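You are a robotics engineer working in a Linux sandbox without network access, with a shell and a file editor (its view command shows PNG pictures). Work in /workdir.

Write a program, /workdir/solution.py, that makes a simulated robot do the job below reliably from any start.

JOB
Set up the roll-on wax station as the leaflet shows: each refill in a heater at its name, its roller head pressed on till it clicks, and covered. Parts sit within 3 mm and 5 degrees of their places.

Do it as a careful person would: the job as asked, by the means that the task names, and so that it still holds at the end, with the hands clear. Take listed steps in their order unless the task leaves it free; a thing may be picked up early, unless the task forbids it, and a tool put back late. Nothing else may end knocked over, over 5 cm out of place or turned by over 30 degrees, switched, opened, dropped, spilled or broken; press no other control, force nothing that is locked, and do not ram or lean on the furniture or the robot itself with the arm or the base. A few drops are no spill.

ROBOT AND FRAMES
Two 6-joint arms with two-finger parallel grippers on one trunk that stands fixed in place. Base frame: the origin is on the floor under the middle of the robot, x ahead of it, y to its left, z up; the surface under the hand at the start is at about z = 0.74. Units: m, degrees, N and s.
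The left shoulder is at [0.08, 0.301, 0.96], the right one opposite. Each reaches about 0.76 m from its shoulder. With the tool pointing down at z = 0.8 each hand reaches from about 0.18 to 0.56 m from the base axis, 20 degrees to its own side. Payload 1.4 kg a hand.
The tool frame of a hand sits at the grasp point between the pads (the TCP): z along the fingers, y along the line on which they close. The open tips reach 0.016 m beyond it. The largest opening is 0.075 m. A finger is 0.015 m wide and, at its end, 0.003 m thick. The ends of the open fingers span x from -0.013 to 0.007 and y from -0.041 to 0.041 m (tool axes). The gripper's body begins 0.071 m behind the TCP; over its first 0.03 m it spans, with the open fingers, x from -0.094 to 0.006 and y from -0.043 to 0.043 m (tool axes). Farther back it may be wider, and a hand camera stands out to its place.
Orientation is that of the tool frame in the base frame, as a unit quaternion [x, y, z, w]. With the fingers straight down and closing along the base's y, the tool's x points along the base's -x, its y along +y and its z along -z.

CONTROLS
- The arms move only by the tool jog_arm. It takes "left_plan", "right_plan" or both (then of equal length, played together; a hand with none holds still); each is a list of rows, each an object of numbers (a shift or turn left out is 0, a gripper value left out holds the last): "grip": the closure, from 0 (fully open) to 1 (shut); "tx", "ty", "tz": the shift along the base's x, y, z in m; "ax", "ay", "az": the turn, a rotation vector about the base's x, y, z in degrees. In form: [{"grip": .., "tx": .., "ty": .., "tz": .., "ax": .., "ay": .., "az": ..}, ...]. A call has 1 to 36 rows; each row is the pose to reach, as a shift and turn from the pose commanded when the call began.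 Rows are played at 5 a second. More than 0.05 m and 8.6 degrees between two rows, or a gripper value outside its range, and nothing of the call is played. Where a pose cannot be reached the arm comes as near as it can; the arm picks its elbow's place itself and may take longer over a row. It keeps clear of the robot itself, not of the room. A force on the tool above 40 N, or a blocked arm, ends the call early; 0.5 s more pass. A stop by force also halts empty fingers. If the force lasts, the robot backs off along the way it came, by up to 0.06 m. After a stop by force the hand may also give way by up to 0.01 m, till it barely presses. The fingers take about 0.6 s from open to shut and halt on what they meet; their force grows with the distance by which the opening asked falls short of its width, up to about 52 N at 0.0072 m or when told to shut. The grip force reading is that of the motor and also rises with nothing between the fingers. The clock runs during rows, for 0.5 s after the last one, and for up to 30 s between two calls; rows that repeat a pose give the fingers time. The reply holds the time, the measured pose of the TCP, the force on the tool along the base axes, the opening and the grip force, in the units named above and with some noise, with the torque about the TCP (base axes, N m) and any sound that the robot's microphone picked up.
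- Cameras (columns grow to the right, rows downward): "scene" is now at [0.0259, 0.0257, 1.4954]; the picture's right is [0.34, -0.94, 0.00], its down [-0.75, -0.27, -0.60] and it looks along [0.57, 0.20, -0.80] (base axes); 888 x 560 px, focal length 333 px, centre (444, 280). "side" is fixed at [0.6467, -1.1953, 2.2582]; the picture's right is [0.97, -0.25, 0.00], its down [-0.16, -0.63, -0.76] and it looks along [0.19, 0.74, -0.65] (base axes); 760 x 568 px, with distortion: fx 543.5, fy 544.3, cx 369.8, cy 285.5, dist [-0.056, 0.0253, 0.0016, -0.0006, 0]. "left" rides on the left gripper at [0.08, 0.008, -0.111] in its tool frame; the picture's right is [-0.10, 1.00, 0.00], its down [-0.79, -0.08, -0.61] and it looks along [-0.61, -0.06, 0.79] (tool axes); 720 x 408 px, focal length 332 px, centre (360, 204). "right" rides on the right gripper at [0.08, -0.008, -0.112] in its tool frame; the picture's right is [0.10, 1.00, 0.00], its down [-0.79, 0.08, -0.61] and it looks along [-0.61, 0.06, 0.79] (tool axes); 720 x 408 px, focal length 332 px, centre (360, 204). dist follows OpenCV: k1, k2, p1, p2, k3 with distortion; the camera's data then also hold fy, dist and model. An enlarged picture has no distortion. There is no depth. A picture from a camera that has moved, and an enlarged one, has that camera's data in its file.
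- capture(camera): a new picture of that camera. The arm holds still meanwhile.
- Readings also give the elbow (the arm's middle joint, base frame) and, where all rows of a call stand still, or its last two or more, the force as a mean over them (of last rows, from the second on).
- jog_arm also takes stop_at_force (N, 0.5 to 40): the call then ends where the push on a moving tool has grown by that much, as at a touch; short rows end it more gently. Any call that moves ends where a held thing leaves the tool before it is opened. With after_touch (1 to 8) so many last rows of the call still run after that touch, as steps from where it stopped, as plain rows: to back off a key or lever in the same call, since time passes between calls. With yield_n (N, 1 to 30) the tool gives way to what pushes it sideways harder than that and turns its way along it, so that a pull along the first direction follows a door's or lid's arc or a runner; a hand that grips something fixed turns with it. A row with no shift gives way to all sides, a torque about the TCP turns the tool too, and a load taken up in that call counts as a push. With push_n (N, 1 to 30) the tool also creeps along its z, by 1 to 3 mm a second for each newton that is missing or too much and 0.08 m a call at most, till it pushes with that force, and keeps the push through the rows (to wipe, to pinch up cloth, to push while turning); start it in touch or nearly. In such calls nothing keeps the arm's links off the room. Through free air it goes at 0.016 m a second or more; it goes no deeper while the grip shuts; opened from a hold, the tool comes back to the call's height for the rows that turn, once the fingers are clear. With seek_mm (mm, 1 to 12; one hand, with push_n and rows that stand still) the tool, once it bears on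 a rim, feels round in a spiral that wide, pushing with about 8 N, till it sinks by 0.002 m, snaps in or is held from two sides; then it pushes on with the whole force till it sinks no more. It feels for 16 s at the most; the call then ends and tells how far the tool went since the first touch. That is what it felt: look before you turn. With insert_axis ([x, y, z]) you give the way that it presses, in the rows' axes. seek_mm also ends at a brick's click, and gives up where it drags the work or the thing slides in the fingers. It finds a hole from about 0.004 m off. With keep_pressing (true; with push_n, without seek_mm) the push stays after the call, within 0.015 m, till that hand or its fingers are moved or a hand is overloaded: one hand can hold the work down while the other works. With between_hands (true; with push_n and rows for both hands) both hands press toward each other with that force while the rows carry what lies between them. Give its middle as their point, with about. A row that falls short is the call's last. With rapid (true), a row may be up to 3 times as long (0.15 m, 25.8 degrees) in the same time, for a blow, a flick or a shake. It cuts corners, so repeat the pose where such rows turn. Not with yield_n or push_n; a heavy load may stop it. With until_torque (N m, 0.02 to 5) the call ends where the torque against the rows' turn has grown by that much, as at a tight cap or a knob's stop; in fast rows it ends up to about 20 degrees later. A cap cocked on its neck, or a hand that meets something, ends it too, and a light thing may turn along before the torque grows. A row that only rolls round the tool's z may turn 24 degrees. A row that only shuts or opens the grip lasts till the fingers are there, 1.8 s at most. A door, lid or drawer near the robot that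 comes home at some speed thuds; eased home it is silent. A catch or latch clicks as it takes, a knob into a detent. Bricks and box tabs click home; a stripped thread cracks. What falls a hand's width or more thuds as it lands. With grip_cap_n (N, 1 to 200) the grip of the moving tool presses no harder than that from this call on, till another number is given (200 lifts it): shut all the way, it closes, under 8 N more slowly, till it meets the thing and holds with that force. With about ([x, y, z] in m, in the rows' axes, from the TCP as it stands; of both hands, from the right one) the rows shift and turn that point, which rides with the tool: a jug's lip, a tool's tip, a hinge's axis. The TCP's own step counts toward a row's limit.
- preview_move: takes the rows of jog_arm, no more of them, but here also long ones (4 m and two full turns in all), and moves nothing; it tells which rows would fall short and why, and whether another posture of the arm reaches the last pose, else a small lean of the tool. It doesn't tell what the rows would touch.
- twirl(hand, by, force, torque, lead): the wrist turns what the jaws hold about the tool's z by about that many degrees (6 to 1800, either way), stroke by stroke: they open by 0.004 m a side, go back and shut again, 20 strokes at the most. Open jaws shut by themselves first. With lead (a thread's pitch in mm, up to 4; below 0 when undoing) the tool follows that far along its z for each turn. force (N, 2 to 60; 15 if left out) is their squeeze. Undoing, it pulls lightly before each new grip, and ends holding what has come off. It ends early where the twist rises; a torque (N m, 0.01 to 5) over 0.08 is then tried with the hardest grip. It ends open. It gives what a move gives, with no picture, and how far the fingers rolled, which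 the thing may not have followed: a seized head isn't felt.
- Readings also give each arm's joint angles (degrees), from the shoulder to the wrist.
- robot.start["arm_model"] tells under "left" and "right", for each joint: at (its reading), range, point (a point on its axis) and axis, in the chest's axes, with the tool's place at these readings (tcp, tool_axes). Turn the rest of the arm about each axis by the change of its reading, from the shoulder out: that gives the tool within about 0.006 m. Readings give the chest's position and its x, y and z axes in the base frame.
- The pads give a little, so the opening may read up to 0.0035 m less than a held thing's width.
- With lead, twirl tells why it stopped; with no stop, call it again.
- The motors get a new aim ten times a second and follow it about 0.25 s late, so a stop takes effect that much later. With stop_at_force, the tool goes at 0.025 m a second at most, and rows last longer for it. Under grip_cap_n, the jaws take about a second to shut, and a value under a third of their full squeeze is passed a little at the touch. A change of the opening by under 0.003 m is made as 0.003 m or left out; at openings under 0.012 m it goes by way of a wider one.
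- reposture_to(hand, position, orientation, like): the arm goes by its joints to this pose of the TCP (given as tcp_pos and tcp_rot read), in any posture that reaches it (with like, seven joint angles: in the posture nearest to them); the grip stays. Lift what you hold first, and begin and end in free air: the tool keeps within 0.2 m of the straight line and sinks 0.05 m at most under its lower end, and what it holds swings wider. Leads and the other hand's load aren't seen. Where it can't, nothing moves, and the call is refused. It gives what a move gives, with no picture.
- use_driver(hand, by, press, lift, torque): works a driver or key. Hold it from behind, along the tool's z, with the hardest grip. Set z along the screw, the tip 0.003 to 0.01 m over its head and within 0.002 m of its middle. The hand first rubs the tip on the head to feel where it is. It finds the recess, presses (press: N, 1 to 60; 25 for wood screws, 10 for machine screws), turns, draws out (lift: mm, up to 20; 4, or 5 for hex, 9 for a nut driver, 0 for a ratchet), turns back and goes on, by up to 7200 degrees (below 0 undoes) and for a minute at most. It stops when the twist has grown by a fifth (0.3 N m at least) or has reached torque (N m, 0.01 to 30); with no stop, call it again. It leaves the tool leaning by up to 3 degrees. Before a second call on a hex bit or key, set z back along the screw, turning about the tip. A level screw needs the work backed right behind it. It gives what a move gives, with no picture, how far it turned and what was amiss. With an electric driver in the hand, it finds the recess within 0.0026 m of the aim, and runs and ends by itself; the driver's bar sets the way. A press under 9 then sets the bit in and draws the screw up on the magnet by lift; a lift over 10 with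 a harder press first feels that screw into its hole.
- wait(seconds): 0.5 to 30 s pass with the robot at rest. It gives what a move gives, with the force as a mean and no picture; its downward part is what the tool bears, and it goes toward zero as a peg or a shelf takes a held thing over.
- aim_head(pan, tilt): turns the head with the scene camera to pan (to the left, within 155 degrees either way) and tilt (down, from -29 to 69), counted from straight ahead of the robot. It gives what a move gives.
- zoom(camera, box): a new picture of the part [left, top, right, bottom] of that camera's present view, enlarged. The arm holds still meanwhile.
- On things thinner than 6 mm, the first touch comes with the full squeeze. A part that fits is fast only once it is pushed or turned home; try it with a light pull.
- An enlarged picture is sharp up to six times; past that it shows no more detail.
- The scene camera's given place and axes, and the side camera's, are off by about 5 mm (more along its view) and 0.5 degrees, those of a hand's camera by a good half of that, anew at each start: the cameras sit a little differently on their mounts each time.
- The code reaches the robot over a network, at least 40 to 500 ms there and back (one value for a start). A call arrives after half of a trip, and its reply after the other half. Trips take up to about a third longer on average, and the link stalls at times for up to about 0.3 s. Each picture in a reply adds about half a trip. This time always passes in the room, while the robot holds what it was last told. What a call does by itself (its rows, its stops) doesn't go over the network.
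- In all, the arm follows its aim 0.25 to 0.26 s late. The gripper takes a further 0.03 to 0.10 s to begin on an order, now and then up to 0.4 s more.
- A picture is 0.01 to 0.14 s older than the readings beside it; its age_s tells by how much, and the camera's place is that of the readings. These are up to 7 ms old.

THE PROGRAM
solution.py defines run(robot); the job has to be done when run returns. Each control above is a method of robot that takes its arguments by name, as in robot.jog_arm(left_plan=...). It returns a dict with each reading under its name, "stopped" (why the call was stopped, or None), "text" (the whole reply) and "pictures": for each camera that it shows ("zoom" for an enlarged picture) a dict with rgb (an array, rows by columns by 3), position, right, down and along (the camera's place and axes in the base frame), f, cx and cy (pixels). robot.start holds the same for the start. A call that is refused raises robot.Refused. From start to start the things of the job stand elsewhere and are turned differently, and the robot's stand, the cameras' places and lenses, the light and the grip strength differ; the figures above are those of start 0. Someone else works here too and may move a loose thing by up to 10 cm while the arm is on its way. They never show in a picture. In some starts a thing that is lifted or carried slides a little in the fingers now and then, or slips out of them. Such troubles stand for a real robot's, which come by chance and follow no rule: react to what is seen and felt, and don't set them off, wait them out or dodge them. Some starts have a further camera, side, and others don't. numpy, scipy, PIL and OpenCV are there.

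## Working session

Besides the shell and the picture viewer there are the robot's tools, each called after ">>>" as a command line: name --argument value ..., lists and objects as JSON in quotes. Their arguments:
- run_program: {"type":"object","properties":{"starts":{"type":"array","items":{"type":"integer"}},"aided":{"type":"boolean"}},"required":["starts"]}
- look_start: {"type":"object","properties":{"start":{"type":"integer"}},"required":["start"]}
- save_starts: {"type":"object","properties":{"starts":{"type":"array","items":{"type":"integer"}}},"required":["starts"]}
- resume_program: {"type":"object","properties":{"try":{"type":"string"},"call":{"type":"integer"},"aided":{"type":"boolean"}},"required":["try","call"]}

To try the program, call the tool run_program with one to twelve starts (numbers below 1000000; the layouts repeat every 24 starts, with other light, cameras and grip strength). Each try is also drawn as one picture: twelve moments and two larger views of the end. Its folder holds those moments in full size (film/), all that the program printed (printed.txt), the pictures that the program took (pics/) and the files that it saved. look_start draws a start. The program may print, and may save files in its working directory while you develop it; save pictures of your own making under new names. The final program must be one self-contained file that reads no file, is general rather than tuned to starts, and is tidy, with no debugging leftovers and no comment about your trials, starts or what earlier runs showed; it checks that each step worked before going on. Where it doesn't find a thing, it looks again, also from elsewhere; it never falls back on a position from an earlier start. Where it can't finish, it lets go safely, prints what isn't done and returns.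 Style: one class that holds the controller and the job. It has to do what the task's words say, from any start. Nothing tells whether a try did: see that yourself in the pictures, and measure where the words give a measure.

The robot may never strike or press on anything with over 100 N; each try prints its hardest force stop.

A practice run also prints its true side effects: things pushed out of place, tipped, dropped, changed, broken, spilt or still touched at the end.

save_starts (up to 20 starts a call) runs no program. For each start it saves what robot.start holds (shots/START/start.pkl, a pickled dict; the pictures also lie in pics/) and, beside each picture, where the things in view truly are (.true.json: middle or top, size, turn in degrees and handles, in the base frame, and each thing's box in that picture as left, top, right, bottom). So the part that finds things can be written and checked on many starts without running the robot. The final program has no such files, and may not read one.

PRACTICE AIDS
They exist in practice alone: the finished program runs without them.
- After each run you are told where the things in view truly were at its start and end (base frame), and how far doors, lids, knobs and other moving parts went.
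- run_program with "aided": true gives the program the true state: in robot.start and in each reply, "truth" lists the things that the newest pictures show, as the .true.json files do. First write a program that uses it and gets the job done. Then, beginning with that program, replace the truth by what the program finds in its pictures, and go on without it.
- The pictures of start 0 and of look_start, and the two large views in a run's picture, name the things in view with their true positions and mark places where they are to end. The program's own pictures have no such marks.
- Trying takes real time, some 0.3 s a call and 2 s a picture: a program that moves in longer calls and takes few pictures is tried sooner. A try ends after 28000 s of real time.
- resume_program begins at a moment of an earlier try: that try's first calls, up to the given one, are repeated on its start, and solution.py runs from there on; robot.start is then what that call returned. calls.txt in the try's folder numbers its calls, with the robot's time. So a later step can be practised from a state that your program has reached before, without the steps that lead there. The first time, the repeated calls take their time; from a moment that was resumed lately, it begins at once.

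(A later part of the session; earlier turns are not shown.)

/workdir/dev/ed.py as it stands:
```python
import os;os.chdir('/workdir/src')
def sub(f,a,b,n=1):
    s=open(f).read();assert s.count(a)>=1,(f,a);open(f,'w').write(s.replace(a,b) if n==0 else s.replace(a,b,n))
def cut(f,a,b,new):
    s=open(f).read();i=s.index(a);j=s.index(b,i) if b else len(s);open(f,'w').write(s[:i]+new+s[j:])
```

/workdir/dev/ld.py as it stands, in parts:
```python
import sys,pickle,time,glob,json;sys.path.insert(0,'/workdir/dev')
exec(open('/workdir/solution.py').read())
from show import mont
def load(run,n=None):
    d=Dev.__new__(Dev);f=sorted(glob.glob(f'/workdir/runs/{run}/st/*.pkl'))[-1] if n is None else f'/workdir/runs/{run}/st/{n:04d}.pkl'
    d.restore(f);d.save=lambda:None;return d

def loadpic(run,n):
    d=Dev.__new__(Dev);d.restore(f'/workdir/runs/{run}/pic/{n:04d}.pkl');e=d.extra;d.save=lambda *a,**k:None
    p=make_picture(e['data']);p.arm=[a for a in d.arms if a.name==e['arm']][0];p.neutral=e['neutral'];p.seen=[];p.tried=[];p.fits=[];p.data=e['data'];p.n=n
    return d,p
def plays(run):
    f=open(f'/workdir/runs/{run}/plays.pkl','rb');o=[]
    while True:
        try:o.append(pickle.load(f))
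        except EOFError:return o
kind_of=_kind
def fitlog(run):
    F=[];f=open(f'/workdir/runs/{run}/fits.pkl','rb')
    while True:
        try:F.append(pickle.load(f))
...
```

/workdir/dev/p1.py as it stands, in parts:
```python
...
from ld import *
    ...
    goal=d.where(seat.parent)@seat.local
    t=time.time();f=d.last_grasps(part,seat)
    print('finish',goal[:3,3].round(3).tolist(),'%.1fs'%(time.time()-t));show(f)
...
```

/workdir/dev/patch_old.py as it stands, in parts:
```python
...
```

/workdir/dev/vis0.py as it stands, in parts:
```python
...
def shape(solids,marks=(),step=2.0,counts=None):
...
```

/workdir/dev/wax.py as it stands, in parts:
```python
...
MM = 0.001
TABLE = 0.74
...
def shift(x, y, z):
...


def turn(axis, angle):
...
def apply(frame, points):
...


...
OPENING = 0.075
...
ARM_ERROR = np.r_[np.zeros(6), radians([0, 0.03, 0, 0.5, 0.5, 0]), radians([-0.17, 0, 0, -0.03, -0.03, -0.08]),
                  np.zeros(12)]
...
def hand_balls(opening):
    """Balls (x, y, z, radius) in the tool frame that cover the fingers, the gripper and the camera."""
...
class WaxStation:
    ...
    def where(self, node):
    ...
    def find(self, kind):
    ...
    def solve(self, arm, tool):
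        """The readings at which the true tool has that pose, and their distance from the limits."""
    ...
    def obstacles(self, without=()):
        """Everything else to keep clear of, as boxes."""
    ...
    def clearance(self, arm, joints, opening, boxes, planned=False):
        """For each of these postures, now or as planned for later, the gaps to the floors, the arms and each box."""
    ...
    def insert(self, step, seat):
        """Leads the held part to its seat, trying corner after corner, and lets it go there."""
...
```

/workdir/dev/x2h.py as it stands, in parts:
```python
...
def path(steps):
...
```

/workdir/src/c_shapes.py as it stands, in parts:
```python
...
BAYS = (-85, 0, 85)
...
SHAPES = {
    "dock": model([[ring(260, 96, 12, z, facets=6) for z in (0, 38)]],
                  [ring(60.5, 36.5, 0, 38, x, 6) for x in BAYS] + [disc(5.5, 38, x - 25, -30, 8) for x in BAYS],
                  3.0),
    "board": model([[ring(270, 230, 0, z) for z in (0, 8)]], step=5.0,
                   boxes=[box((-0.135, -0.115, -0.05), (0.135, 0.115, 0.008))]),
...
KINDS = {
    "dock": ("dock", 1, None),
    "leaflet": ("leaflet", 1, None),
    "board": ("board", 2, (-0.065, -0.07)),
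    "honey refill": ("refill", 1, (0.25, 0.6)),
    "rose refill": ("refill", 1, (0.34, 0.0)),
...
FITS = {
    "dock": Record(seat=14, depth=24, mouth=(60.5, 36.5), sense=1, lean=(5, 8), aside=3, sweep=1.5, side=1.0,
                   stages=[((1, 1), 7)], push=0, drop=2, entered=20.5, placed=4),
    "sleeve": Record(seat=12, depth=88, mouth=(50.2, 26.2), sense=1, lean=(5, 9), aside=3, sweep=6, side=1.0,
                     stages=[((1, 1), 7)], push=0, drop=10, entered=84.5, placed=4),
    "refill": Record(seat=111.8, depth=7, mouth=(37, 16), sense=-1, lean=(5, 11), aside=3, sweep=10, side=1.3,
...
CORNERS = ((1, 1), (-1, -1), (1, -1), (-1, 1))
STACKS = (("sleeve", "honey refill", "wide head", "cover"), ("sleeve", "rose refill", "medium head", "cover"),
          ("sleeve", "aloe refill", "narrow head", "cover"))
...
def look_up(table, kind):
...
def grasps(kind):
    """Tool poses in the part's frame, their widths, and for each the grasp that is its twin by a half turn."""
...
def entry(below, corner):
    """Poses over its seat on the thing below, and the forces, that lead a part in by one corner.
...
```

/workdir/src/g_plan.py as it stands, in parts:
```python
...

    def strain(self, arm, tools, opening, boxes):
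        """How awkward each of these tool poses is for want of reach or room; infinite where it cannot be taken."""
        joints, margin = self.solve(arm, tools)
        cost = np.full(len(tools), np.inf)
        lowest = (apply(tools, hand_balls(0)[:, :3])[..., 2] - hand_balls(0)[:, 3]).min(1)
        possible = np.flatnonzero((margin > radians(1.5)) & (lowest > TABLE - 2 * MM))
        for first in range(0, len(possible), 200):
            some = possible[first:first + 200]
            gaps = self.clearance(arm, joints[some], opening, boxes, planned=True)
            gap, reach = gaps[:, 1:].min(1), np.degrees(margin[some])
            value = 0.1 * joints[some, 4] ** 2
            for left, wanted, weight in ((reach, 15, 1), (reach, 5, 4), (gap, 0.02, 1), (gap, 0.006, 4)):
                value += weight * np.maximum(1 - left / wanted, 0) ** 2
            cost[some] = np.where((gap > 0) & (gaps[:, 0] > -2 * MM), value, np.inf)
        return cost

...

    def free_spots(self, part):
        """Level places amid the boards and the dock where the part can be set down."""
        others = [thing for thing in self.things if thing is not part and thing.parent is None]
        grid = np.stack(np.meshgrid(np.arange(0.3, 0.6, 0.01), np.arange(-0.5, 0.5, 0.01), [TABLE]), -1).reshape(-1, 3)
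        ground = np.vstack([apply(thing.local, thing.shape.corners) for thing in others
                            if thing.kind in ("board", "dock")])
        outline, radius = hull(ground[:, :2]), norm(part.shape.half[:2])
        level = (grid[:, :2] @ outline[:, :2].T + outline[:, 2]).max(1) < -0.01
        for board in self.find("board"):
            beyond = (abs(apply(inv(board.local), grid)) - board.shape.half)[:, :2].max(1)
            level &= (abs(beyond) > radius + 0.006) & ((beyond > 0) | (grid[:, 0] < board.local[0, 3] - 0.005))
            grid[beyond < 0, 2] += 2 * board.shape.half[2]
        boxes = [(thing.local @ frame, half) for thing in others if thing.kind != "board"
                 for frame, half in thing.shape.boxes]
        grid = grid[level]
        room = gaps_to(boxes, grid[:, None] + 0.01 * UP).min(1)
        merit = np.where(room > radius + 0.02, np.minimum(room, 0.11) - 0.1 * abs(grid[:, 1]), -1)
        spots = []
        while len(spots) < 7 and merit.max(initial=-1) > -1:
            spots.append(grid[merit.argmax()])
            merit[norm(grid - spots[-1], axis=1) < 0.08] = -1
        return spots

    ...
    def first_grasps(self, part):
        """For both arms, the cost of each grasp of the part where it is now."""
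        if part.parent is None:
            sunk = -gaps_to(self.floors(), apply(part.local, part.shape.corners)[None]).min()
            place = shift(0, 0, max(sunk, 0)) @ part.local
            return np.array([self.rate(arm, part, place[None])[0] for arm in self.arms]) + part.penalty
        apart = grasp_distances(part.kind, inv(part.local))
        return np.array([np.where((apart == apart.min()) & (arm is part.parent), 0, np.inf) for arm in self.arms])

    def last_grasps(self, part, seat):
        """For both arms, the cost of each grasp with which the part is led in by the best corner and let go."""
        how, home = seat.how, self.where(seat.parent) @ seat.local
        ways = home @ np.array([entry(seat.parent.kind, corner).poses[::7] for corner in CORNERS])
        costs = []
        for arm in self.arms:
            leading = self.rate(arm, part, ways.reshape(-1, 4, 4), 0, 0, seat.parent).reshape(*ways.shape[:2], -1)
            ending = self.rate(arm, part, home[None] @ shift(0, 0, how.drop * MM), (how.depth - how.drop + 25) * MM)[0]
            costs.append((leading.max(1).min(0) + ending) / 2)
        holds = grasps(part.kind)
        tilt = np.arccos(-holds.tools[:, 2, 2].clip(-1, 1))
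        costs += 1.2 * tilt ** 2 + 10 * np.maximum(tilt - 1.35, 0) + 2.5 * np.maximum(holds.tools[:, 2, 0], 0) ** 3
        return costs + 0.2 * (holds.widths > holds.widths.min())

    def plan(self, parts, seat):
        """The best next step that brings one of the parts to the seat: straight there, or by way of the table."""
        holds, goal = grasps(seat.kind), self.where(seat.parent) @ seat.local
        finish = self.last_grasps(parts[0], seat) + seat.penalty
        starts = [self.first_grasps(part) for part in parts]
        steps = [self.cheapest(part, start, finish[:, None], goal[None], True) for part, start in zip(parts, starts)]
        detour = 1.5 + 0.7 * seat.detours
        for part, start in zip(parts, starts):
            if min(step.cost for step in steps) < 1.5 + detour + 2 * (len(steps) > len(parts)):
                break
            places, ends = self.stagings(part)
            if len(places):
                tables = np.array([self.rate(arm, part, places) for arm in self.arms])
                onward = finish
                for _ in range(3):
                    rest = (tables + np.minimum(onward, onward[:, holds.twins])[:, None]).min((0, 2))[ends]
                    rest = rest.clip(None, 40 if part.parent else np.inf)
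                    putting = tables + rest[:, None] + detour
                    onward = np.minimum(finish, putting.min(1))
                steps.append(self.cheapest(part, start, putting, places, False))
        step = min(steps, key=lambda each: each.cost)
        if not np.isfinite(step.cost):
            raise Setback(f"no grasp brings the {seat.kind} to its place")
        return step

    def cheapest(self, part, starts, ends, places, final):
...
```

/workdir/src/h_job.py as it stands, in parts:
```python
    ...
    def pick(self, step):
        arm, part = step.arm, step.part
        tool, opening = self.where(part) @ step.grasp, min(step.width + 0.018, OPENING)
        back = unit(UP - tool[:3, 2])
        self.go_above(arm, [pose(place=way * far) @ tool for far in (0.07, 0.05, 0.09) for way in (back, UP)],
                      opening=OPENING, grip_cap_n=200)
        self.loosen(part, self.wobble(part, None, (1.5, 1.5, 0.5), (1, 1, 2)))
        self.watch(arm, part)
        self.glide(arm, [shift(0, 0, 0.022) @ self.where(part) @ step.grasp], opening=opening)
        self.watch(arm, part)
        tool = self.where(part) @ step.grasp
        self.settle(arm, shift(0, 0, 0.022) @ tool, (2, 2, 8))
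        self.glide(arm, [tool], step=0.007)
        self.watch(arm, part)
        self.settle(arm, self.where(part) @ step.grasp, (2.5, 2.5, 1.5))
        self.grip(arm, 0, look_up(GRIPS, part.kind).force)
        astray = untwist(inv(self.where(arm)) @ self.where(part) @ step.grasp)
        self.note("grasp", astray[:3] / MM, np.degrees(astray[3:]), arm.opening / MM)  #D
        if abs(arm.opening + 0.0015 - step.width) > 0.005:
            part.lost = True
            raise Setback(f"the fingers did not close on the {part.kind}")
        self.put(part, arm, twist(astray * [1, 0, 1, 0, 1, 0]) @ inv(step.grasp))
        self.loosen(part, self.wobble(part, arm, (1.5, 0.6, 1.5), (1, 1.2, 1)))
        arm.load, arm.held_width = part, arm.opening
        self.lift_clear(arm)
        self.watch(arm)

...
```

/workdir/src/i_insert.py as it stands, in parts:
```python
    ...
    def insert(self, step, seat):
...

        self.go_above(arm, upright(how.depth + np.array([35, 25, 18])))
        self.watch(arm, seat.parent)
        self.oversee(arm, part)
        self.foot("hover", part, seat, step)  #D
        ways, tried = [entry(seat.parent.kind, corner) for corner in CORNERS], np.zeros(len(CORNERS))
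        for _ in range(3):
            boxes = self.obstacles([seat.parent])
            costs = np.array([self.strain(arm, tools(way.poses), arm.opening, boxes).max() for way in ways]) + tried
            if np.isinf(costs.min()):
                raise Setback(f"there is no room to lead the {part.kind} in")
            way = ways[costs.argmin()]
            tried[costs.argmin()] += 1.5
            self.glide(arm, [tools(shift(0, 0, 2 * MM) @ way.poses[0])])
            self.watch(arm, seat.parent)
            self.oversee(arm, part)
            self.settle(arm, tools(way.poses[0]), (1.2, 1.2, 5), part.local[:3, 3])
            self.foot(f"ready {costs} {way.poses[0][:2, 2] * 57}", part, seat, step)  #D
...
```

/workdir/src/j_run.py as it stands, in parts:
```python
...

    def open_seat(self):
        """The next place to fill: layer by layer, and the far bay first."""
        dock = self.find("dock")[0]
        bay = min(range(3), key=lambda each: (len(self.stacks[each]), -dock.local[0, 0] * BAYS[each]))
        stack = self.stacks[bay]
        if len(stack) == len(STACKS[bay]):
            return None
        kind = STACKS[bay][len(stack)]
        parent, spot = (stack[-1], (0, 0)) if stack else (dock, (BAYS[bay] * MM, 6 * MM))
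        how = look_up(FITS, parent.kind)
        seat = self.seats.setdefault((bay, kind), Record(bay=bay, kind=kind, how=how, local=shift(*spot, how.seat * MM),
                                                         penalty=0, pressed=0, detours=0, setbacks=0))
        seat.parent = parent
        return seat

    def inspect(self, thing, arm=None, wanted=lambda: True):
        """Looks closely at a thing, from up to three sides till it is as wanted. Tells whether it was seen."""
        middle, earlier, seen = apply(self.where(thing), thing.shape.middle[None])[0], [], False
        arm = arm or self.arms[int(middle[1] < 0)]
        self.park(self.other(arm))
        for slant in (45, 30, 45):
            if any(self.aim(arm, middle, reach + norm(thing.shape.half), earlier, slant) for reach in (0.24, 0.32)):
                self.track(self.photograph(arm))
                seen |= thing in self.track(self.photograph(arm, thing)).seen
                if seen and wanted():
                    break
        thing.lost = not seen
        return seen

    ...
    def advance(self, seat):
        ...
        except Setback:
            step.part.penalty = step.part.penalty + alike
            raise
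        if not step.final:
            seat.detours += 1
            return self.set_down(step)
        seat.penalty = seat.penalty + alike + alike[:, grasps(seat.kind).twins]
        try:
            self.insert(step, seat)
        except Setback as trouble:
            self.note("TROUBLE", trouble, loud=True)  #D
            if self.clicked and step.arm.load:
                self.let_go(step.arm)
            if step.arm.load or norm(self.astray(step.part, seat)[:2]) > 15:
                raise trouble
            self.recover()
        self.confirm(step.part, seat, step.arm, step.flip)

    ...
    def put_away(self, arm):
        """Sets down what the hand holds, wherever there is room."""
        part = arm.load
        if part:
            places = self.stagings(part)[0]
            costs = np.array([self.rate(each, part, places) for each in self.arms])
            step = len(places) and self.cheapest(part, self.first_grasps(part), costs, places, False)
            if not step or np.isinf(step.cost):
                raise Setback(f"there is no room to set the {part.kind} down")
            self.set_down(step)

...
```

```bash
cd /workdir; export OMP_NUM_THREADS=1; mkdir -p dev/bak/offcentre; cp src/c_shapes.py src/g_plan.py dev/bak/offcentre/; cp dev/bak/ctx8a/{c_shapes,g_plan,h_job}.py src/; for r in runs/02[348]_start*; do echo -n "$r: "; grep -A1 "heard: snap" $r/log.txt | grep -o "push [0-9]*" | tr '\n' ' '; echo; done; python3 - <<'E'
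exec(open('/workdir/dev/ed.py').read())
cut('g_plan.py','''    def strain(''','''    def free_spots''','''    def strain(self, arm, tools, opening, boxes, lenient=False):
        """How awkward each of these tool poses is for want of reach or room; infinite where it cannot be taken."""
        joints, margin = self.solve(arm, tools)
        least_margin, least_gap = (radians(-6), -4 * MM) if lenient else (radians(1.5), 0)
        cost = np.full(len(tools), np.inf)
        lowest = (apply(tools, hand_balls(0)[:, :3])[..., 2] - hand_balls(0)[:, 3]).min(1)
        possible = np.flatnonzero((margin > least_margin) & (lowest > TABLE - 2 * MM))
        for first in range(0, len(possible), 200):
            some = possible[first:first + 200]
            gaps = self.clearance(arm, joints[some], opening, boxes, planned=True)
            gap, reach = gaps[:, 1:].min(1), np.degrees(margin[some])
            value = 0.1 * joints[some, 4] ** 2
            for left, wanted, weight in ((reach, 15, 1), (reach, 5, 4), (gap, 0.02, 1), (gap, 0.006, 4)):
                value += weight * np.maximum(1 - left / wanted, 0) ** 2
            cost[some] = np.where((gap > least_gap) & (gaps[:, 0] > -2 * MM), value, np.inf)
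        return cost

    def rate(self, arm, kind, places, boxes, lift=0.05, spare=0.014):
        """The cost of each grasp of such a part at each of these places, with the fingers opened by the spare."""
        holds = grasps(kind)
        tools = places[:, None] @ holds.tools
        cost = np.full(tools.shape[:2], np.inf)
        usable = (tools[..., 2, 2] < 0.3) & (abs(tools[..., 2, 1]) < 0.4)
        usable[usable] = self.solve(arm, shift(0, 0, lift) @ tools[usable])[1] > radians(2)
        for width in np.unique(holds.widths):
            some = usable & (holds.widths == width)
            cost[some] = self.strain(arm, tools[some], min(width + spare, OPENING), boxes)
        return cost + 0.4 * np.arccos(-tools[..., 2, 2].clip(-1, 1)) ** 2 + 2 * abs(tools[..., 2, 1])

    def table_grasps(self, part, places):
        """For both arms, the cost of each grasp of the part at each of these places on the table."""
        return np.array([self.rate(arm, part.kind, places, self.obstacles([part])) for arm in self.arms])

''')
sub('g_plan.py','''            place = shift(0, 0, max(sunk, 0)) @ part.local
            return np.array([self.rate(arm, part, place[None])[0] for arm in self.arms]) + part.penalty
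''','''            return self.table_grasps(part, shift(0, 0, [max(sunk, 0)]) @ part.local)[:, 0] + part.penalty
''')
cut('g_plan.py','''    def last_grasps(''','''        tilt = np.arccos(-holds''','''    def last_grasps(self, seat, more_boxes=()):
        """For both arms, the cost of each grasp with which a part is led in by the best corner and let go."""
        how, home, holds = seat.how, self.where(seat.parent) @ seat.local, grasps(seat.kind)
        ways = home @ np.array([entry(seat.parent.kind, corner).poses[::7] for corner in CORNERS])
        loose = [part for part in self.find(seat.kind) if not part.parent]
        around, every = (self.obstacles(loose + touched) + list(more_boxes) for touched in ([seat.parent], []))
        costs = []
        for arm in self.arms:
            leading = self.rate(arm, seat.kind, ways.reshape(-1, 4, 4), around, 0, 0).reshape(*ways.shape[:2], -1)
            ending = self.rate(arm, seat.kind, home @ shift(0, 0, [how.drop * MM]), every,
                               (how.depth - how.drop + 25) * MM)
            costs.append((leading.max(1).min(0) + ending[0]) / 2)
''')
sub('g_plan.py','finish = self.last_grasps(parts[0], seat) + seat.penalty','finish = self.last_grasps(seat) + seat.penalty')
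sub('g_plan.py','''                tables = np.array([self.rate(arm, part, places) for arm in self.arms])
                onward = finish
''','''                tables, onward = self.table_grasps(part, places), finish
''')
sub('j_run.py','''            costs = np.array([self.rate(each, part, places) for each in self.arms])
''','''            costs = self.table_grasps(part, places)
''')
cut('j_run.py','''    def open_seat(''','''    def inspect(''','''    def seat_in(self, bay):
        """The next place to fill in a bay, or None if it is full."""
        stack = self.stacks[bay]
        if len(stack) == len(STACKS[bay]):
            return None
        kind = STACKS[bay][len(stack)]
        parent, spot = (stack[-1], (0, 0)) if stack else (self.find("dock")[0], (BAYS[bay] * MM, 6 * MM))
        how = look_up(FITS, parent.kind)
        seat = self.seats.setdefault((bay, kind), Record(bay=bay, kind=kind, how=how, local=shift(*spot, how.seat * MM),
                                                         penalty=0, pressed=0, detours=0, setbacks=0))
        seat.parent = parent
        return seat

    def open_seat(self):
        """The next place to fill: layer by layer and the far bay first, unless the near bay's part would bar it."""
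        bays = sorted(range(3), key=lambda each: -self.find("dock")[0].local[0, 0] * BAYS[each])
        seat, far = self.seat_in(min(bays, key=lambda each: len(self.stacks[each]))), self.seat_in(bays[0])
        if far and seat.bay == bays[-1]:
            home = self.where(seat.parent) @ seat.local
            boxes = [(home @ frame, half) for frame, half in SHAPES[KINDS[seat.kind][0]].boxes]
            if self.last_grasps(far, boxes).min() > self.last_grasps(far).min() + 3:
                return far
        return seat

''')
sub('i_insert.py','''            costs = np.array([self.strain(arm, tools(way.poses), arm.opening, boxes).max() for way in ways]) + tried
''','''            costs = tried + [self.strain(arm, tools(way.poses), arm.opening, boxes, True).max() for way in ways]
''')
sub('../dev/p1.py','d.last_grasps(part,seat)','d.last_grasps(seat)');sub('../dev/p5.py','d.last_grasps(part,seat)','d.last_grasps(seat)')
E
```

```text
runs/023_start0: push 20 push 20 push 16 
runs/023_start1: push 20 push 20 push 16 
runs/023_start2: push 16 push 24 push 20 
runs/023_start3: push 20 push 12 push 16 
runs/023_start5: push 16 push 12 push 16 
runs/024_start1: push 24 push 16 push 16 
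runs/024_start3: push 16 push 16 push 16 
runs/024_start4: push 20 push 12 push 12 
runs/024_start5: push 20 push 16 push 20 
runs/024_start6: push 20 
runs/024_start7: push 24 push 20 push 16 
runs/028_start1: push 20 push 16 push 12 
runs/028_start10: push 12 push 20 push 16 
runs/028_start11: push 20 push 16 push 20 
runs/028_start6: push 16 push 16 push 12 
runs/028_start8: push 16 push 16 push 12 
runs/028_start9: push 20 push 16 push 16 
```

```bash
cd /workdir; export OMP_NUM_THREADS=1; python3 - <<'E'
exec(open('/workdir/dev/ed.py').read())
sub('g_plan.py','''        steps = [self.cheapest(part, start, finish[:, None], goal[None], True) for part, start in zip(parts, starts)]
''','''        direct = finish[:, None] + sum(2 * arm.misses for arm in self.arms if arm.load)
        steps = [self.cheapest(part, start, direct, goal[None], True) for part, start in zip(parts, starts)]
''')
sub('h_job.py','arm.load, arm.held_width = part, arm.opening','arm.load, arm.held_width, arm.misses = part, arm.opening, 0')
sub('j_run.py','''        try:
            self.insert(step, seat)
''','''        step.arm.misses += 1
        try:
            self.insert(step, seat)
''')
open('../dev/patch_old.py','a').write('''
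_patch2=patch
def patch(d):
    _patch2(d)
    for a in d.arms:
        if not hasattr(a,'misses'): a.misses=0
    return d
''')
E
python3 dev/mk.py; cat > /tmp/a.py <<'E'
import sys;sys.path.insert(0,'/workdir/dev')
from ld import *
for N in (133,243,429):
  d=load('028_start1',N);dock=d.find('dock')[0];leaf=d.find('leaflet')[0];d.seats={}
  for a in d.arms: a.error=ARM_ERROR.copy()
  for x,y,yaw in((.543,-.067,0),(.536,-.023,9),(.53,0,0),(.54,0,0),(.54,0,8),(.56,-.05,0),(.56,-.05,-8),(.56,0,0),(.57,0,0)):
    dock.local=shift(x,y,dock.local[2,3])@turn(2,radians(yaw));leaf.local[1,3]=y
    t=time.time();s=d.open_seat();t=time.time()-t;far=d.seat_in(2);near=d.seat_in(0);home=d.where(near.parent)@near.local
    print(x,y,yaw,s.bay,s.kind,'%.1fs'%t,d.last_grasps(far).min().round(1),d.last_grasps(far,[(home@f,h) for f,h in SHAPES[KINDS[near.kind][0]].boxes]).min().round(1))
E
python3 /tmp/a.py; grep -v "      pic" runs/028_start9/log.txt | grep -v "adopt?" | sed -n 8,24p | cut -c1-200
```

```text
1832 lines
0.543 -0.067 0 0 sleeve 0.6s 1.5 1.5
0.536 -0.023 9 0 sleeve 0.6s 1.4 1.4
0.53 0 0 0 sleeve 0.6s 1.7 1.7
0.54 0 0 0 sleeve 0.6s 1.7 1.8
0.54 0 8 0 sleeve 0.6s 1.7 1.8
0.56 -0.05 0 0 sleeve 0.5s 1.7 1.8
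0.56 -0.05 -8 0 sleeve 0.6s 1.7 1.8
0.56 0 0 2 aloe refill 0.5s 2.0 inf
0.57 0 0 2 aloe refill 0.5s 2.0 inf
0.543 -0.067 0 0 honey refill 0.4s 1.4 1.4
0.536 -0.023 9 0 honey refill 0.5s 1.5 1.6
0.53 0 0 0 honey refill 0.4s 1.6 1.6
0.54 0 0 0 honey refill 0.4s 1.7 2.4
0.54 0 8 0 honey refill 0.4s 1.7 2.4
0.56 -0.05 0 0 honey refill 0.3s 1.7 2.4
0.56 -0.05 -8 0 honey refill 0.4s 1.7 2.4
0.56 0 0 2 narrow head 0.3s 1.9 inf
0.57 0 0 2 narrow head 0.3s 2.0 inf
0.543 -0.067 0 0 wide head 1.0s 1.3 1.5
0.536 -0.023 9 0 wide head 0.9s 1.5 3.0
0.53 0 0 2 cover 0.7s 1.6 inf
0.54 0 0 2 cover 0.9s 1.6 inf
0.54 0 8 0 wide head 0.9s 1.6 3.1
0.56 -0.05 0 2 cover 0.6s 1.6 inf
0.56 -0.05 -8 0 wide head 0.8s 1.6 4.2
0.56 0 0 2 cover 0.7s 3.5 inf
0.57 0 0 0 wide head 0.8s inf inf
[87 178s] TROUBLE the left arm finds no free way
[87 178s] SETBACK the left arm finds no free way
[88 181s] plan sleeve [61. -3. 88.] up 1.0 left stage [43. 12. 74.] cost 3.0 w35 tilt pick 48 put 45
[97 200s] plan sleeve [44. 13. 74.] up 1.0 right FINAL cost 1.3 w35 tilt pick 40 put 40
[105 218s] grasp [-1.9 -1.1 -1.4] [ 0.   0.1 -0.1] 34.6
[110 223s]    hover [ 7.6  4.5 42.5] [ 1.  -2.2 -0.4] lag [-0.2 -2.7  1.4 -2.3  0.7  0.5] T[0.617, -0.018, 0.844] y9 t2
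[115 227s]    ready [0.2 inf 0.2 inf] [5.  7.9] [-3.3 -2.4 38.6] [-8.1  5.1 -0.5] lag [-0.2 -1.9 -0.7 -1.7 -0.3 -0.3] T[0.619, -0.018, 0.84] y8 t9
[116 233s]    blind [1.4 1.3 2.7] [-0.1 -1.   0.2] lag [ 0.4  0.4  0.4  1.5  0.1 -0.4] T[0.621, -0.016, 0.806] y9 t1
[118 233s]    straight [2.  1.1 2.4] [-0.1 -1.2  0.1] lag [ 0.4  0.2  0.8  1.2  0.2 -0.3] T[0.621, -0.016, 0.806] y9 t1
[119 234s]    down [0.1 0.1 0.6] [ 0.2  0.2 -0.2] lag [ 0.1 -0.8  0.3 -0.4 -0.   0.2] T[0.621, -0.015, 0.804] y9 t0
[122 238s]    sits? [-0.7 -0.6  0.3] [0.1 0.2] T[0.622, -0.015, 0.804] y9 t0
[122 238s] plan sleeve [55. 33. 75.] up 1.0 left FINAL cost 0.9 w35 tilt pick 35 put 35
[130 254s] grasp [-2.1  0.4 -3.5] [-0.4  0.1  0.2] 34.8
[135 261s]    hover [18.1 -3.1 42.3] [-1.7 -1.9  0.6] lag [ 0.1 -2.3  0.3 -1.3  0.5 -0.1] T[0.522, -0.027, 0.844] y10 t2
[142 267s]    ready [1.3 0.  0.  inf] [-5.  -7.9] [ 2.9 -0.2 36.1] [ 7.5 -5.5 -0. ] lag [-0.3  0.2  0.4 -1.3  0.4  0.2] T[0.537, -0.022, 0.839] y9 t9
[143 273s]    blind [-2.7  0.2 24.1] [0.3 0.2 0.1] lag [-0.3  1.9  1.3  0.7 -0.7  0.3] T[0.535, -0.028, 0.827] y9 t2
[145 273s]    straight [ 2.  -1.9 23. ] [ 0.2 -2.  -0.1] lag [-0.3  2.   1.1  0.9 -0.6  0.3] T[0.535, -0.028, 0.827] y9 t2
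```

```bash
cd /workdir; export OMP_NUM_THREADS=1; grep -v "      pic" runs/028_start9/log.txt | grep -v "adopt?" | sed -n 1,9p | cut -c1-200; cat > /tmp/a.py <<'E'
import sys;sys.path.insert(0,'/workdir/dev')
from ld import *
exec(open('/workdir/dev/patch_old.py').read())
for r in plays('028_start9'):
    if 72<=r['n']<=90: print(r['n'],r['who'][-3:],len(r['path']),np.degrees(r['path'][-1]),np.degrees(r['q']))
print(glob.glob('/workdir/runs/028_start9/st/00[78]*'))
E
python3 /tmp/a.py
```

```text
[69 153s] survey: missing [] cpu 45.4
[69 153s] plan sleeve [46. 21. 75.] up 1.0 left FINAL cost 1.6 w35 tilt pick 45 put 45
[81 168s] grasp [-0.4 -2.4  0.2] [ 0.4 -0.2  0. ] 34.8
[86 176s]    hover [25.2 -0.2 33.3] [-0.2 -2.4 -0.4] lag [-0.1  0.3 -0.1 -0.9  0.8  0.4] T[0.602, -0.014, 0.834] y9 t2
[86 176s] TROUBLE there is no room to lead the sleeve in
[86 176s] SETBACK there is no room to lead the sleeve in
[87 178s] plan sleeve [60. -2. 83.] up 1.0 left FINAL cost 2.3 w35 tilt pick 45 put 45
[87 178s] TROUBLE the left arm finds no free way
[87 178s] SETBACK the left arm finds no free way
72 ['pick', 'glide', 'follow'] 6 [ -0.9  33.6  12.  -47.7 -46.7 -94.6] [ -0.7  32.7  11.8 -47.3 -46.2 -94.8]
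74 ['advance', 'pick', 'settle'] 2 [ -0.9  34.1  10.4 -46.5 -45.5 -95.5] [ -0.8  33.   11.7 -47.3 -45.8 -95. ]
75 ['advance', 'pick', 'settle'] 2 [ -0.3  34.1   9.6 -46.2 -45.5 -95.7] [ -0.5  33.4  10.1 -46.3 -45.9 -95.1]
76 ['advance', 'pick', 'settle'] 2 [ -1.   32.1  11.4 -47.5 -45.5 -95.7] [ -0.8  32.9  11.5 -47.6 -45.8 -95.2]
77 ['pick', 'glide', 'follow'] 4 [ -0.3  36.5  13.1 -51.6 -46.4 -95.2] [ -0.4  35.6  13.2 -51.8 -46.  -95.1]
79 ['advance', 'pick', 'settle'] 2 [ -1.   36.5  12.  -50.7 -45.5 -94.6] [ -0.7  35.9  12.6 -50.9 -45.9 -95.3]
80 ['advance', 'pick', 'settle'] 2 [ -1.   34.6  12.  -51.7 -45.5 -94.3] [ -0.8  35.5  12.6 -51.7 -45.8 -94.5]
81 ['advance', 'pick', 'grip'] 2 [ -1.   34.6  12.  -51.7 -45.5 -94.3] [ -0.8  35.6  12.3 -51.7 -45.7 -94.5]
82 ['lift', 'glide', 'follow'] 6 [ -0.5  29.6   7.3 -41.6 -45.6 -94.5] [ -0.6  30.8   8.2 -42.2 -45.4 -94.6]
84 ['insert', 'go_above', 'follow'] 26 [-36.5  71.1 -61.4 -50.   29.8  36.1] [-36.4  70.9 -61.5 -49.   29.1  35.6]
87 ['lift_clear', 'lift', 'follow'] 9 [-36.5  64.1 -61.4 -49.6  29.4  36.1] [-36.5  66.  -61.2 -48.1  29.   36.2]
88 ['lift_clear', 'lift', 'follow'] 9 [-36.5  59.3 -61.4 -48.6  29.4  36.1] [-36.5  60.5 -59.8 -47.8  29.1  36.3]
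89 ['set_down', 'go_above', 'follow'] 11 [-33.6  11.8  40.2 -99.5  22.8  24. ] [-33.9  13.2  39.9 -97.9  23.1  24.5]
['/workdir/runs/028_start9/st/0088.pkl', '/workdir/runs/028_start9/st/0087.pkl']
```

```bash
cd /workdir; export OMP_NUM_THREADS=1; python3 - <<'E'
exec(open('/workdir/dev/ed.py').read())
sub('g_plan.py','(radians(-6), -4 * MM)','(radians(-4), -4 * MM)')
E
python3 dev/mk.py; cat dev/tries.py dev/mk.py
```

```text
1832 lines
import sys,re
for run in sys.argv[1:]:
    out=[];cur=None
    for l in open(f'/workdir/runs/{run}/log.txt'):
        m=re.match(r'\[(\d+) \d+s\] plan (.*?) \[.*(left|right) (FINAL|stage).*cost ([\d.]+) w(\d+) tilt pick (\S+) put (\S+)',l)
        if m:
            k=m[2].split();k=(k[0][:3]+k[1][0].upper()) if len(k)>1 else k[0][:3]
            out.append('%s:%s'%(m[1],k)+('>' if m[4]=='stage' else '(%s%s,%s c%s)'%(m[3][0],m[6],m[8],m[5])))
        m=re.search(r'straight \[(.*?)\].*?(T\[.*, (.*?)\]|$)',l)
        if m: out[-1]+=' %.0f'%float(m[1].split()[2])+('/%s'%m[3][2:] if m[3] else '')
        if 'pressing' in l: out[-1]+=' P'
        if 'snap' in l: out[-1]+='*'
        if 'SETBACK' in l and out: out[-1]+=' !'+l.split('SETBACK')[1].strip()[-14:].replace(' ','_')
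    print(run,' | '.join(out));print()
import glob,sys,re
src=''.join(open(f).read() for f in sorted(glob.glob('/workdir/src/*.py')))
clean=''.join(l for l in src.splitlines(True) if not l.rstrip().endswith('#D'))
open('/workdir/dev/wax.py','w').write(clean)
open('/workdir/solution.py','w').write(clean if 'final' in sys.argv else src+open('/workdir/dev/tail.py').read())
compile(clean,'wax','exec');print(clean.count('\n'),'lines')
```

>>> run_program --starts '[1,24,26,27,29,31]' --aided true

```text
start 1: the program ran to its end; ended at 1049 s after 513 calls; force stops 0; side effects: none; picture: runs/029_start1/film.png
truly, at the start (base frame, m): wax heater dock middle [0.543, -0.067, 0.759], turned -1.0 degrees; heater sleeve middle [0.465, 0.336, 0.798], turned -57.0 degrees; honey wax refill middle [0.573, -0.293, 0.807], turned -77.0 degrees; roller cover middle [0.407, 0.356, 0.757], turned 77.0 degrees; heater sleeve middle [0.51, 0.22, 0.798], turned 14.0 degrees; rose wax refill middle [0.549, -0.369, 0.807], turned 121.0 degrees; roller cover middle [0.418, 0.238, 0.76], turned 80.0 degrees; heater sleeve middle [0.691, 0.293, 0.769], turned 101.0 degrees; aloe wax refill middle [0.553, -0.456, 0.807], turned -101.0 degrees; roller cover middle [0.415, 0.117, 0.76], turned -29.0 degrees; wide roller head middle [0.442, -0.473, 0.759], turned 30.0 degrees; medium roller head middle [0.455, -0.328, 0.759], turned 51.0 degrees; narrow roller head middle [0.403, -0.41, 0.753], turned -38.0 degrees; left wax station board middle [0.516, 0.211, 0.744], turned -89.0 degrees; right wax station board middle [0.539, -0.388, 0.748], turned -77.0 degrees
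truly, at the end (base frame, m): wax heater dock middle [0.543, -0.067, 0.759], turned -1.0 degrees; heater sleeve middle [0.543, -0.061, 0.804], turned -1.0 degrees; honey wax refill middle [0.457, -0.06, 0.825], turned -2.0 degrees; roller cover middle [0.457, -0.06, 0.902], turned -2.0 degrees; heater sleeve middle [0.628, -0.062, 0.804], turned -1.0 degrees; rose wax refill middle [0.544, -0.061, 0.825], turned 179.0 degrees; roller cover middle [0.628, -0.062, 0.902], turned -1.0 degrees; heater sleeve middle [0.458, -0.059, 0.804], turned -2.0 degrees; aloe wax refill middle [0.627, -0.061, 0.825], turned -1.0 degrees; roller cover middle [0.544, -0.062, 0.902], turned 0.0 degrees; wide roller head middle [0.457, -0.06, 0.893], turned 179.0 degrees; medium roller head middle [0.544, -0.061, 0.893], turned 180.0 degrees; narrow roller head middle [0.627, -0.061, 0.893], turned -1.0 degrees; right wax station board middle [0.543, -0.388, 0.748], turned -78.0 degrees; left wax station board middle [0.516, 0.211, 0.744], turned -89.0 degrees
truly, parts that move: nail bar stool seat turns from 0 (shut) to 360 (open) degrees: 0 at the start, 0 to 0 on the way, 0 at the end
[414 834s] SETBACK the cover is not where it was
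[513 1049s] end [4, 4, 4] cpu 153.3

start 24: the program ran to its end; ended at 1101 s after 605 calls; force stops 0; side effects: none; picture: runs/029_start24/film.png
truly, at the start (base frame, m): wax heater dock middle [0.486, 0.042, 0.759], turned -8.0 degrees; heater sleeve middle [0.493, 0.363, 0.798], turned -71.0 degrees; honey wax refill middle [0.501, -0.137, 0.807], turned -88.0 degrees; roller cover middle [0.362, 0.498, 0.76], turned -136.0 degrees; heater sleeve middle [0.39, 0.268, 0.798], turned -162.0 degrees; rose wax refill middle [0.547, -0.212, 0.807], turned -93.0 degrees; roller cover middle [0.36, 0.444, 0.76], turned 39.0 degrees; heater sleeve middle [0.581, 0.348, 0.798], turned 172.0 degrees; aloe wax refill middle [0.491, -0.288, 0.807], turned -84.0 degrees; roller cover middle [0.413, 0.35, 0.76], turned -91.0 degrees; wide roller head middle [0.343, -0.241, 0.751], turned 76.0 degrees; medium roller head middle [0.395, -0.14, 0.759], turned 75.0 degrees; narrow roller head middle [0.451, -0.196, 0.759], turned 83.0 degrees; right wax station board middle [0.492, -0.209, 0.748], turned -93.0 degrees; left wax station board middle [0.475, 0.403, 0.744], turned -80.0 degrees
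truly, at the end (base frame, m): wax heater dock middle [0.486, 0.042, 0.759], turned -8.0 degrees; heater sleeve middle [0.487, 0.048, 0.804], turned -7.0 degrees; honey wax refill middle [0.403, 0.059, 0.825], turned -7.0 degrees; roller cover middle [0.404, 0.059, 0.902], turned 172.0 degrees; heater sleeve middle [0.571, 0.036, 0.804], turned 172.0 degrees; rose wax refill middle [0.488, 0.048, 0.825], turned -6.0 degrees; roller cover middle [0.488, 0.049, 0.902], turned -6.0 degrees; heater sleeve middle [0.403, 0.059, 0.804], turned 173.0 degrees; aloe wax refill middle [0.572, 0.037, 0.825], turned -8.0 degrees; roller cover middle [0.572, 0.036, 0.902], turned 172.0 degrees; wide roller head middle [0.403, 0.059, 0.893], turned 172.0 degrees; medium roller head middle [0.488, 0.048, 0.893], turned 173.0 degrees; narrow roller head middle [0.572, 0.037, 0.893], turned 173.0 degrees; left wax station board middle [0.475, 0.403, 0.744], turned -80.0 degrees; right wax station board middle [0.492, -0.209, 0.748], turned -93.0 degrees
[533 967s] TROUBLE the cover does not go in
[533 967s] SETBACK the cover does not go in
[605 1101s] end [4, 4, 4] cpu 188.4

start 26: the program ran to its end; ended at 1002 s after 555 calls; force stops 0; side effects: none; picture: runs/029_start26/film.png
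truly, at the start (base frame, m): wax heater dock middle [0.456, 0.041, 0.759], turned 42.0 degrees; heater sleeve middle [0.389, 0.237, 0.798], turned -24.0 degrees; honey wax refill middle [0.566, -0.245, 0.807], turned 81.0 degrees; roller cover middle [0.513, 0.43, 0.76], turned -30.0 degrees; heater sleeve middle [0.288, 0.374, 0.757], turned 116.0 degrees; rose wax refill middle [0.525, -0.32, 0.807], turned -99.0 degrees; roller cover middle [0.393, 0.322, 0.76], turned 127.0 degrees; heater sleeve middle [0.522, 0.237, 0.798], turned -29.0 degrees; aloe wax refill middle [0.468, -0.363, 0.807], turned 165.0 degrees; roller cover middle [0.451, 0.237, 0.76], turned -84.0 degrees; wide roller head middle [0.362, -0.366, 0.759], turned 53.0 degrees; medium roller head middle [0.448, -0.245, 0.759], turned -179.0 degrees; narrow roller head middle [0.347, -0.292, 0.757], turned 172.0 degrees; right wax station board middle [0.47, -0.311, 0.748], turned -99.0 degrees; left wax station board middle [0.491, 0.327, 0.744], turned -84.0 degrees
truly, at the end (base frame, m): wax heater dock middle [0.456, 0.041, 0.759], turned 42.0 degrees; heater sleeve middle [0.516, 0.103, 0.804], turned 42.0 degrees; honey wax refill middle [0.388, -0.011, 0.825], turned 42.0 degrees; roller cover middle [0.451, 0.044, 0.903], turned -139.0 degrees; heater sleeve middle [0.388, -0.011, 0.804], turned -138.0 degrees; rose wax refill middle [0.451, 0.045, 0.825], turned 42.0 degrees; roller cover middle [0.388, -0.012, 0.902], turned 42.0 degrees; heater sleeve middle [0.452, 0.046, 0.804], turned 42.0 degrees; aloe wax refill middle [0.516, 0.104, 0.825], turned -138.0 degrees; roller cover middle [0.517, 0.104, 0.902], turned 42.0 degrees; wide roller head middle [0.388, -0.011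, 0.893], turned -138.0 degrees; medium roller head middle [0.451, 0.045, 0.894], turned -139.0 degrees; narrow roller head middle [0.516, 0.104, 0.893], turned 42.0 degrees; right wax station board middle [0.47, -0.311, 0.748], turned -99.0 degrees; left wax station board middle [0.491, 0.327, 0.744], turned -84.0 degrees
truly, parts that move: nail bar stool seat turns from 0 (shut) to 360 (open) degrees: 0 at the start, 0 to 0 on the way, 0 at the end
[96 214s] STOP stopped in row 1 (left hand): the held thing left the tool; the commanded pose is now the measured one
[96 214s] TROUBLE the sleeve has slipped from the fingers
[96 214s] SETBACK the sleeve has slipped from the fingers
[291 534s] TROUBLE there is no room to lead the narrow head in
[291 534s] SETBACK there is no room to lead the narrow head in
[555 1002s] end [4, 4, 4] cpu 204.0

start 27: the program ran to its end; ended at 862 s after 521 calls; force stops 0; side effects: none; picture: runs/029_start27/film.png
truly, at the start (base frame, m): wax heater dock middle [0.535, -0.019, 0.759], turned -155.0 degrees; heater sleeve middle [0.628, 0.374, 0.798], turned -54.0 degrees; honey wax refill middle [0.584, -0.233, 0.807], turned -94.0 degrees; roller cover middle [0.455, 0.42, 0.76], turned -126.0 degrees; heater sleeve middle [0.334, 0.305, 0.757], turned 96.0 degrees; rose wax refill middle [0.578, -0.318, 0.807], turned -94.0 degrees; roller cover middle [0.51, 0.283, 0.76], turned -175.0 degrees; heater sleeve middle [0.53, 0.344, 0.798], turned 80.0 degrees; aloe wax refill middle [0.526, -0.355, 0.807], turned -123.0 degrees; roller cover middle [0.45, 0.191, 0.76], turned 10.0 degrees; wide roller head middle [0.394, -0.382, 0.753], turned -100.0 degrees; medium roller head middle [0.479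, -0.226, 0.763], turned -94.0 degrees; narrow roller head middle [0.433, -0.283, 0.759], turned 87.0 degrees; right wax station board middle [0.523, -0.314, 0.748], turned -94.0 degrees; left wax station board middle [0.53, 0.289, 0.744], turned -88.0 degrees
truly, at the end (base frame, m): wax heater dock middle [0.535, -0.018, 0.759], turned -155.0 degrees; heater sleeve middle [0.537, -0.023, 0.804], turned -155.0 degrees; honey wax refill middle [0.615, 0.013, 0.825], turned -155.0 degrees; roller cover middle [0.537, -0.022, 0.902], turned -154.0 degrees; heater sleeve middle [0.461, -0.059, 0.804], turned 26.0 degrees; rose wax refill middle [0.538, -0.022, 0.825], turned -155.0 degrees; roller cover middle [0.46, -0.059, 0.903], turned -153.0 degrees; heater sleeve middle [0.614, 0.013, 0.804], turned 25.0 degrees; aloe wax refill middle [0.461, -0.059, 0.825], turned -154.0 degrees; roller cover middle [0.614, 0.012, 0.902], turned 25.0 degrees; wide roller head middle [0.615, 0.013, 0.893], turned 25.0 degrees; medium roller head middle [0.538, -0.022, 0.893], turned -154.0 degrees; narrow roller head middle [0.461, -0.059, 0.894], turned -153.0 degrees; right wax station board middle [0.523, -0.314, 0.748], turned -94.0 degrees; left wax station board middle [0.53, 0.289, 0.744], turned -88.0 degrees
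truly, parts that move: nail bar stool seat turns from 0 (shut) to 360 (open) degrees: 0 at the start, 0 to 0 on the way, 0 at the end
[521 862s] end [4, 4, 4] cpu 162.1

start 29: the program ran to its end; ended at 963 s after 548 calls; force stops 1, the hardest at 77 N; side effects: none; picture: runs/029_start29/film.png
truly, at the start (base frame, m): wax heater dock middle [0.551, -0.092, 0.759], turned -150.0 degrees; heater sleeve middle [0.507, 0.356, 0.798], turned -10.0 degrees; honey wax refill middle [0.609, -0.293, 0.807], turned -89.0 degrees; roller cover middle [0.561, 0.292, 0.76], turned 100.0 degrees; heater sleeve middle [0.581, 0.145, 0.798], turned 104.0 degrees; rose wax refill middle [0.565, -0.349, 0.807], turned 11.0 degrees; roller cover middle [0.492, 0.253, 0.76], turned -8.0 degrees; heater sleeve middle [0.504, 0.111, 0.798], turned 142.0 degrees; aloe wax refill middle [0.611, -0.463, 0.807], turned -89.0 degrees; roller cover middle [0.455, 0.204, 0.757], turned 168.0 degrees; wide roller head middle [0.552, -0.435, 0.759], turned 126.0 degrees; medium roller head middle [0.504, -0.295, 0.763], turned -89.0 degrees; narrow roller head middle [0.458, -0.344, 0.759], turned 101.0 degrees; left wax station board middle [0.584, 0.221, 0.744], turned -92.0 degrees; right wax station board middle [0.555, -0.379, 0.748], turned -89.0 degrees
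truly, at the end (base frame, m): wax heater dock middle [0.551, -0.091, 0.759], turned -149.0 degrees; heater sleeve middle [0.481, -0.139, 0.804], turned -149.0 degrees; honey wax refill middle [0.625, -0.053, 0.825], turned -149.0 degrees; roller cover middle [0.626, -0.053, 0.902], turned 31.0 degrees; heater sleeve middle [0.555, -0.096, 0.804], turned 31.0 degrees; rose wax refill middle [0.555, -0.095, 0.825], turned 31.0 degrees; roller cover middle [0.555, -0.095, 0.902], turned 31.0 degrees; heater sleeve middle [0.626, -0.053, 0.804], turned 31.0 degrees; aloe wax refill middle [0.482, -0.14, 0.825], turned -149.0 degrees; roller cover middle [0.481, -0.139, 0.902], turned 31.0 degrees; wide roller head middle [0.625, -0.053, 0.893], turned 31.0 degrees; medium roller head middle [0.555, -0.095, 0.893], turned -149.0 degrees; narrow roller head middle [0.482, -0.14, 0.893], turned 30.0 degrees; right wax station board middle [0.555, -0.379, 0.748], turned -89.0 degrees
truly, parts that move: pink mailer front wall turns from 90 (shut) to 0 (open) degrees: 0 at the start, 0 to 0 on the way, 0 at the end; nail bar stool seat turns from 0 (shut) to 360 (open) degrees: 0 at the start, 0 to 0 on the way, 0 at the end
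[302 537s] STOP stopped in row 5 (right hand): the force on the tool passed its limit at 77 N (the readings are from after the
[302 537s] PRESS TROUBLE the right arm was stopped in row 5 (right hand): the force on the tool passed its limit at 77 N (the readings are from after the stop); the commanded pose is now the measured one
[548 962s] end [4, 4, 4] cpu 166.3

start 31: the program ran to its end; ended at 837 s after 486 calls; force stops 0; side effects: none; picture: runs/029_start31/film.png
truly, at the start (base frame, m): wax heater dock middle [0.536, -0.015, 0.759], turned 10.0 degrees; heater sleeve middle [0.626, 0.47, 0.798], turned 23.0 degrees; honey wax refill middle [0.555, -0.19, 0.807], turned -87.0 degrees; roller cover middle [0.398, 0.379, 0.758], turned -55.0 degrees; heater sleeve middle [0.54, 0.415, 0.798], turned 148.0 degrees; rose wax refill middle [0.56, -0.275, 0.807], turned -87.0 degrees; roller cover middle [0.449, 0.306, 0.76], turned -18.0 degrees; heater sleeve middle [0.562, 0.256, 0.798], turned -105.0 degrees; aloe wax refill middle [0.565, -0.36, 0.807], turned -87.0 degrees; roller cover middle [0.407, 0.231, 0.757], turned 4.0 degrees; wide roller head middle [0.423, -0.345, 0.759], turned -6.0 degrees; medium roller head middle [0.514, -0.231, 0.759], turned 94.0 degrees; narrow roller head middle [0.455, -0.281, 0.763], turned -87.0 degrees; left wax station board middle [0.529, 0.333, 0.744], turned -85.0 degrees; right wax station board middle [0.505, -0.278, 0.748], turned -87.0 degrees
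truly, at the end (base frame, m): wax heater dock middle [0.536, -0.013, 0.759], turned 9.0 degrees; heater sleeve middle [0.451, -0.021, 0.804], turned 8.0 degrees; honey wax refill middle [0.451, -0.021, 0.825], turned 8.0 degrees; roller cover middle [0.619, 0.006, 0.902], turned 9.0 degrees; heater sleeve middle [0.619, 0.006, 0.804], turned -171.0 degrees; rose wax refill middle [0.536, -0.007, 0.825], turned -171.0 degrees; roller cover middle [0.537, -0.008, 0.902], turned 9.0 degrees; heater sleeve middle [0.536, -0.007, 0.804], turned -171.0 degrees; aloe wax refill middle [0.62, 0.007, 0.825], turned -171.0 degrees; roller cover middle [0.451, -0.021, 0.902], turned 7.0 degrees; wide roller head middle [0.451, -0.021, 0.893], turned -173.0 degrees; medium roller head middle [0.536, -0.007, 0.893], turned -171.0 degrees; narrow roller head middle [0.62, 0.006, 0.893], turned -171.0 degrees; right wax station board middle [0.505, -0.278, 0.748], turned -87.0 degrees; left wax station board middle [0.529, 0.333, 0.744], turned -85.0 degrees
truly, parts that move: nail bar stool seat turns from 0 (shut) to 360 (open) degrees: 0 at the start, 0 to 0 on the way, 0 at the end
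[486 837s] end [4, 4, 4] cpu 147.2
```

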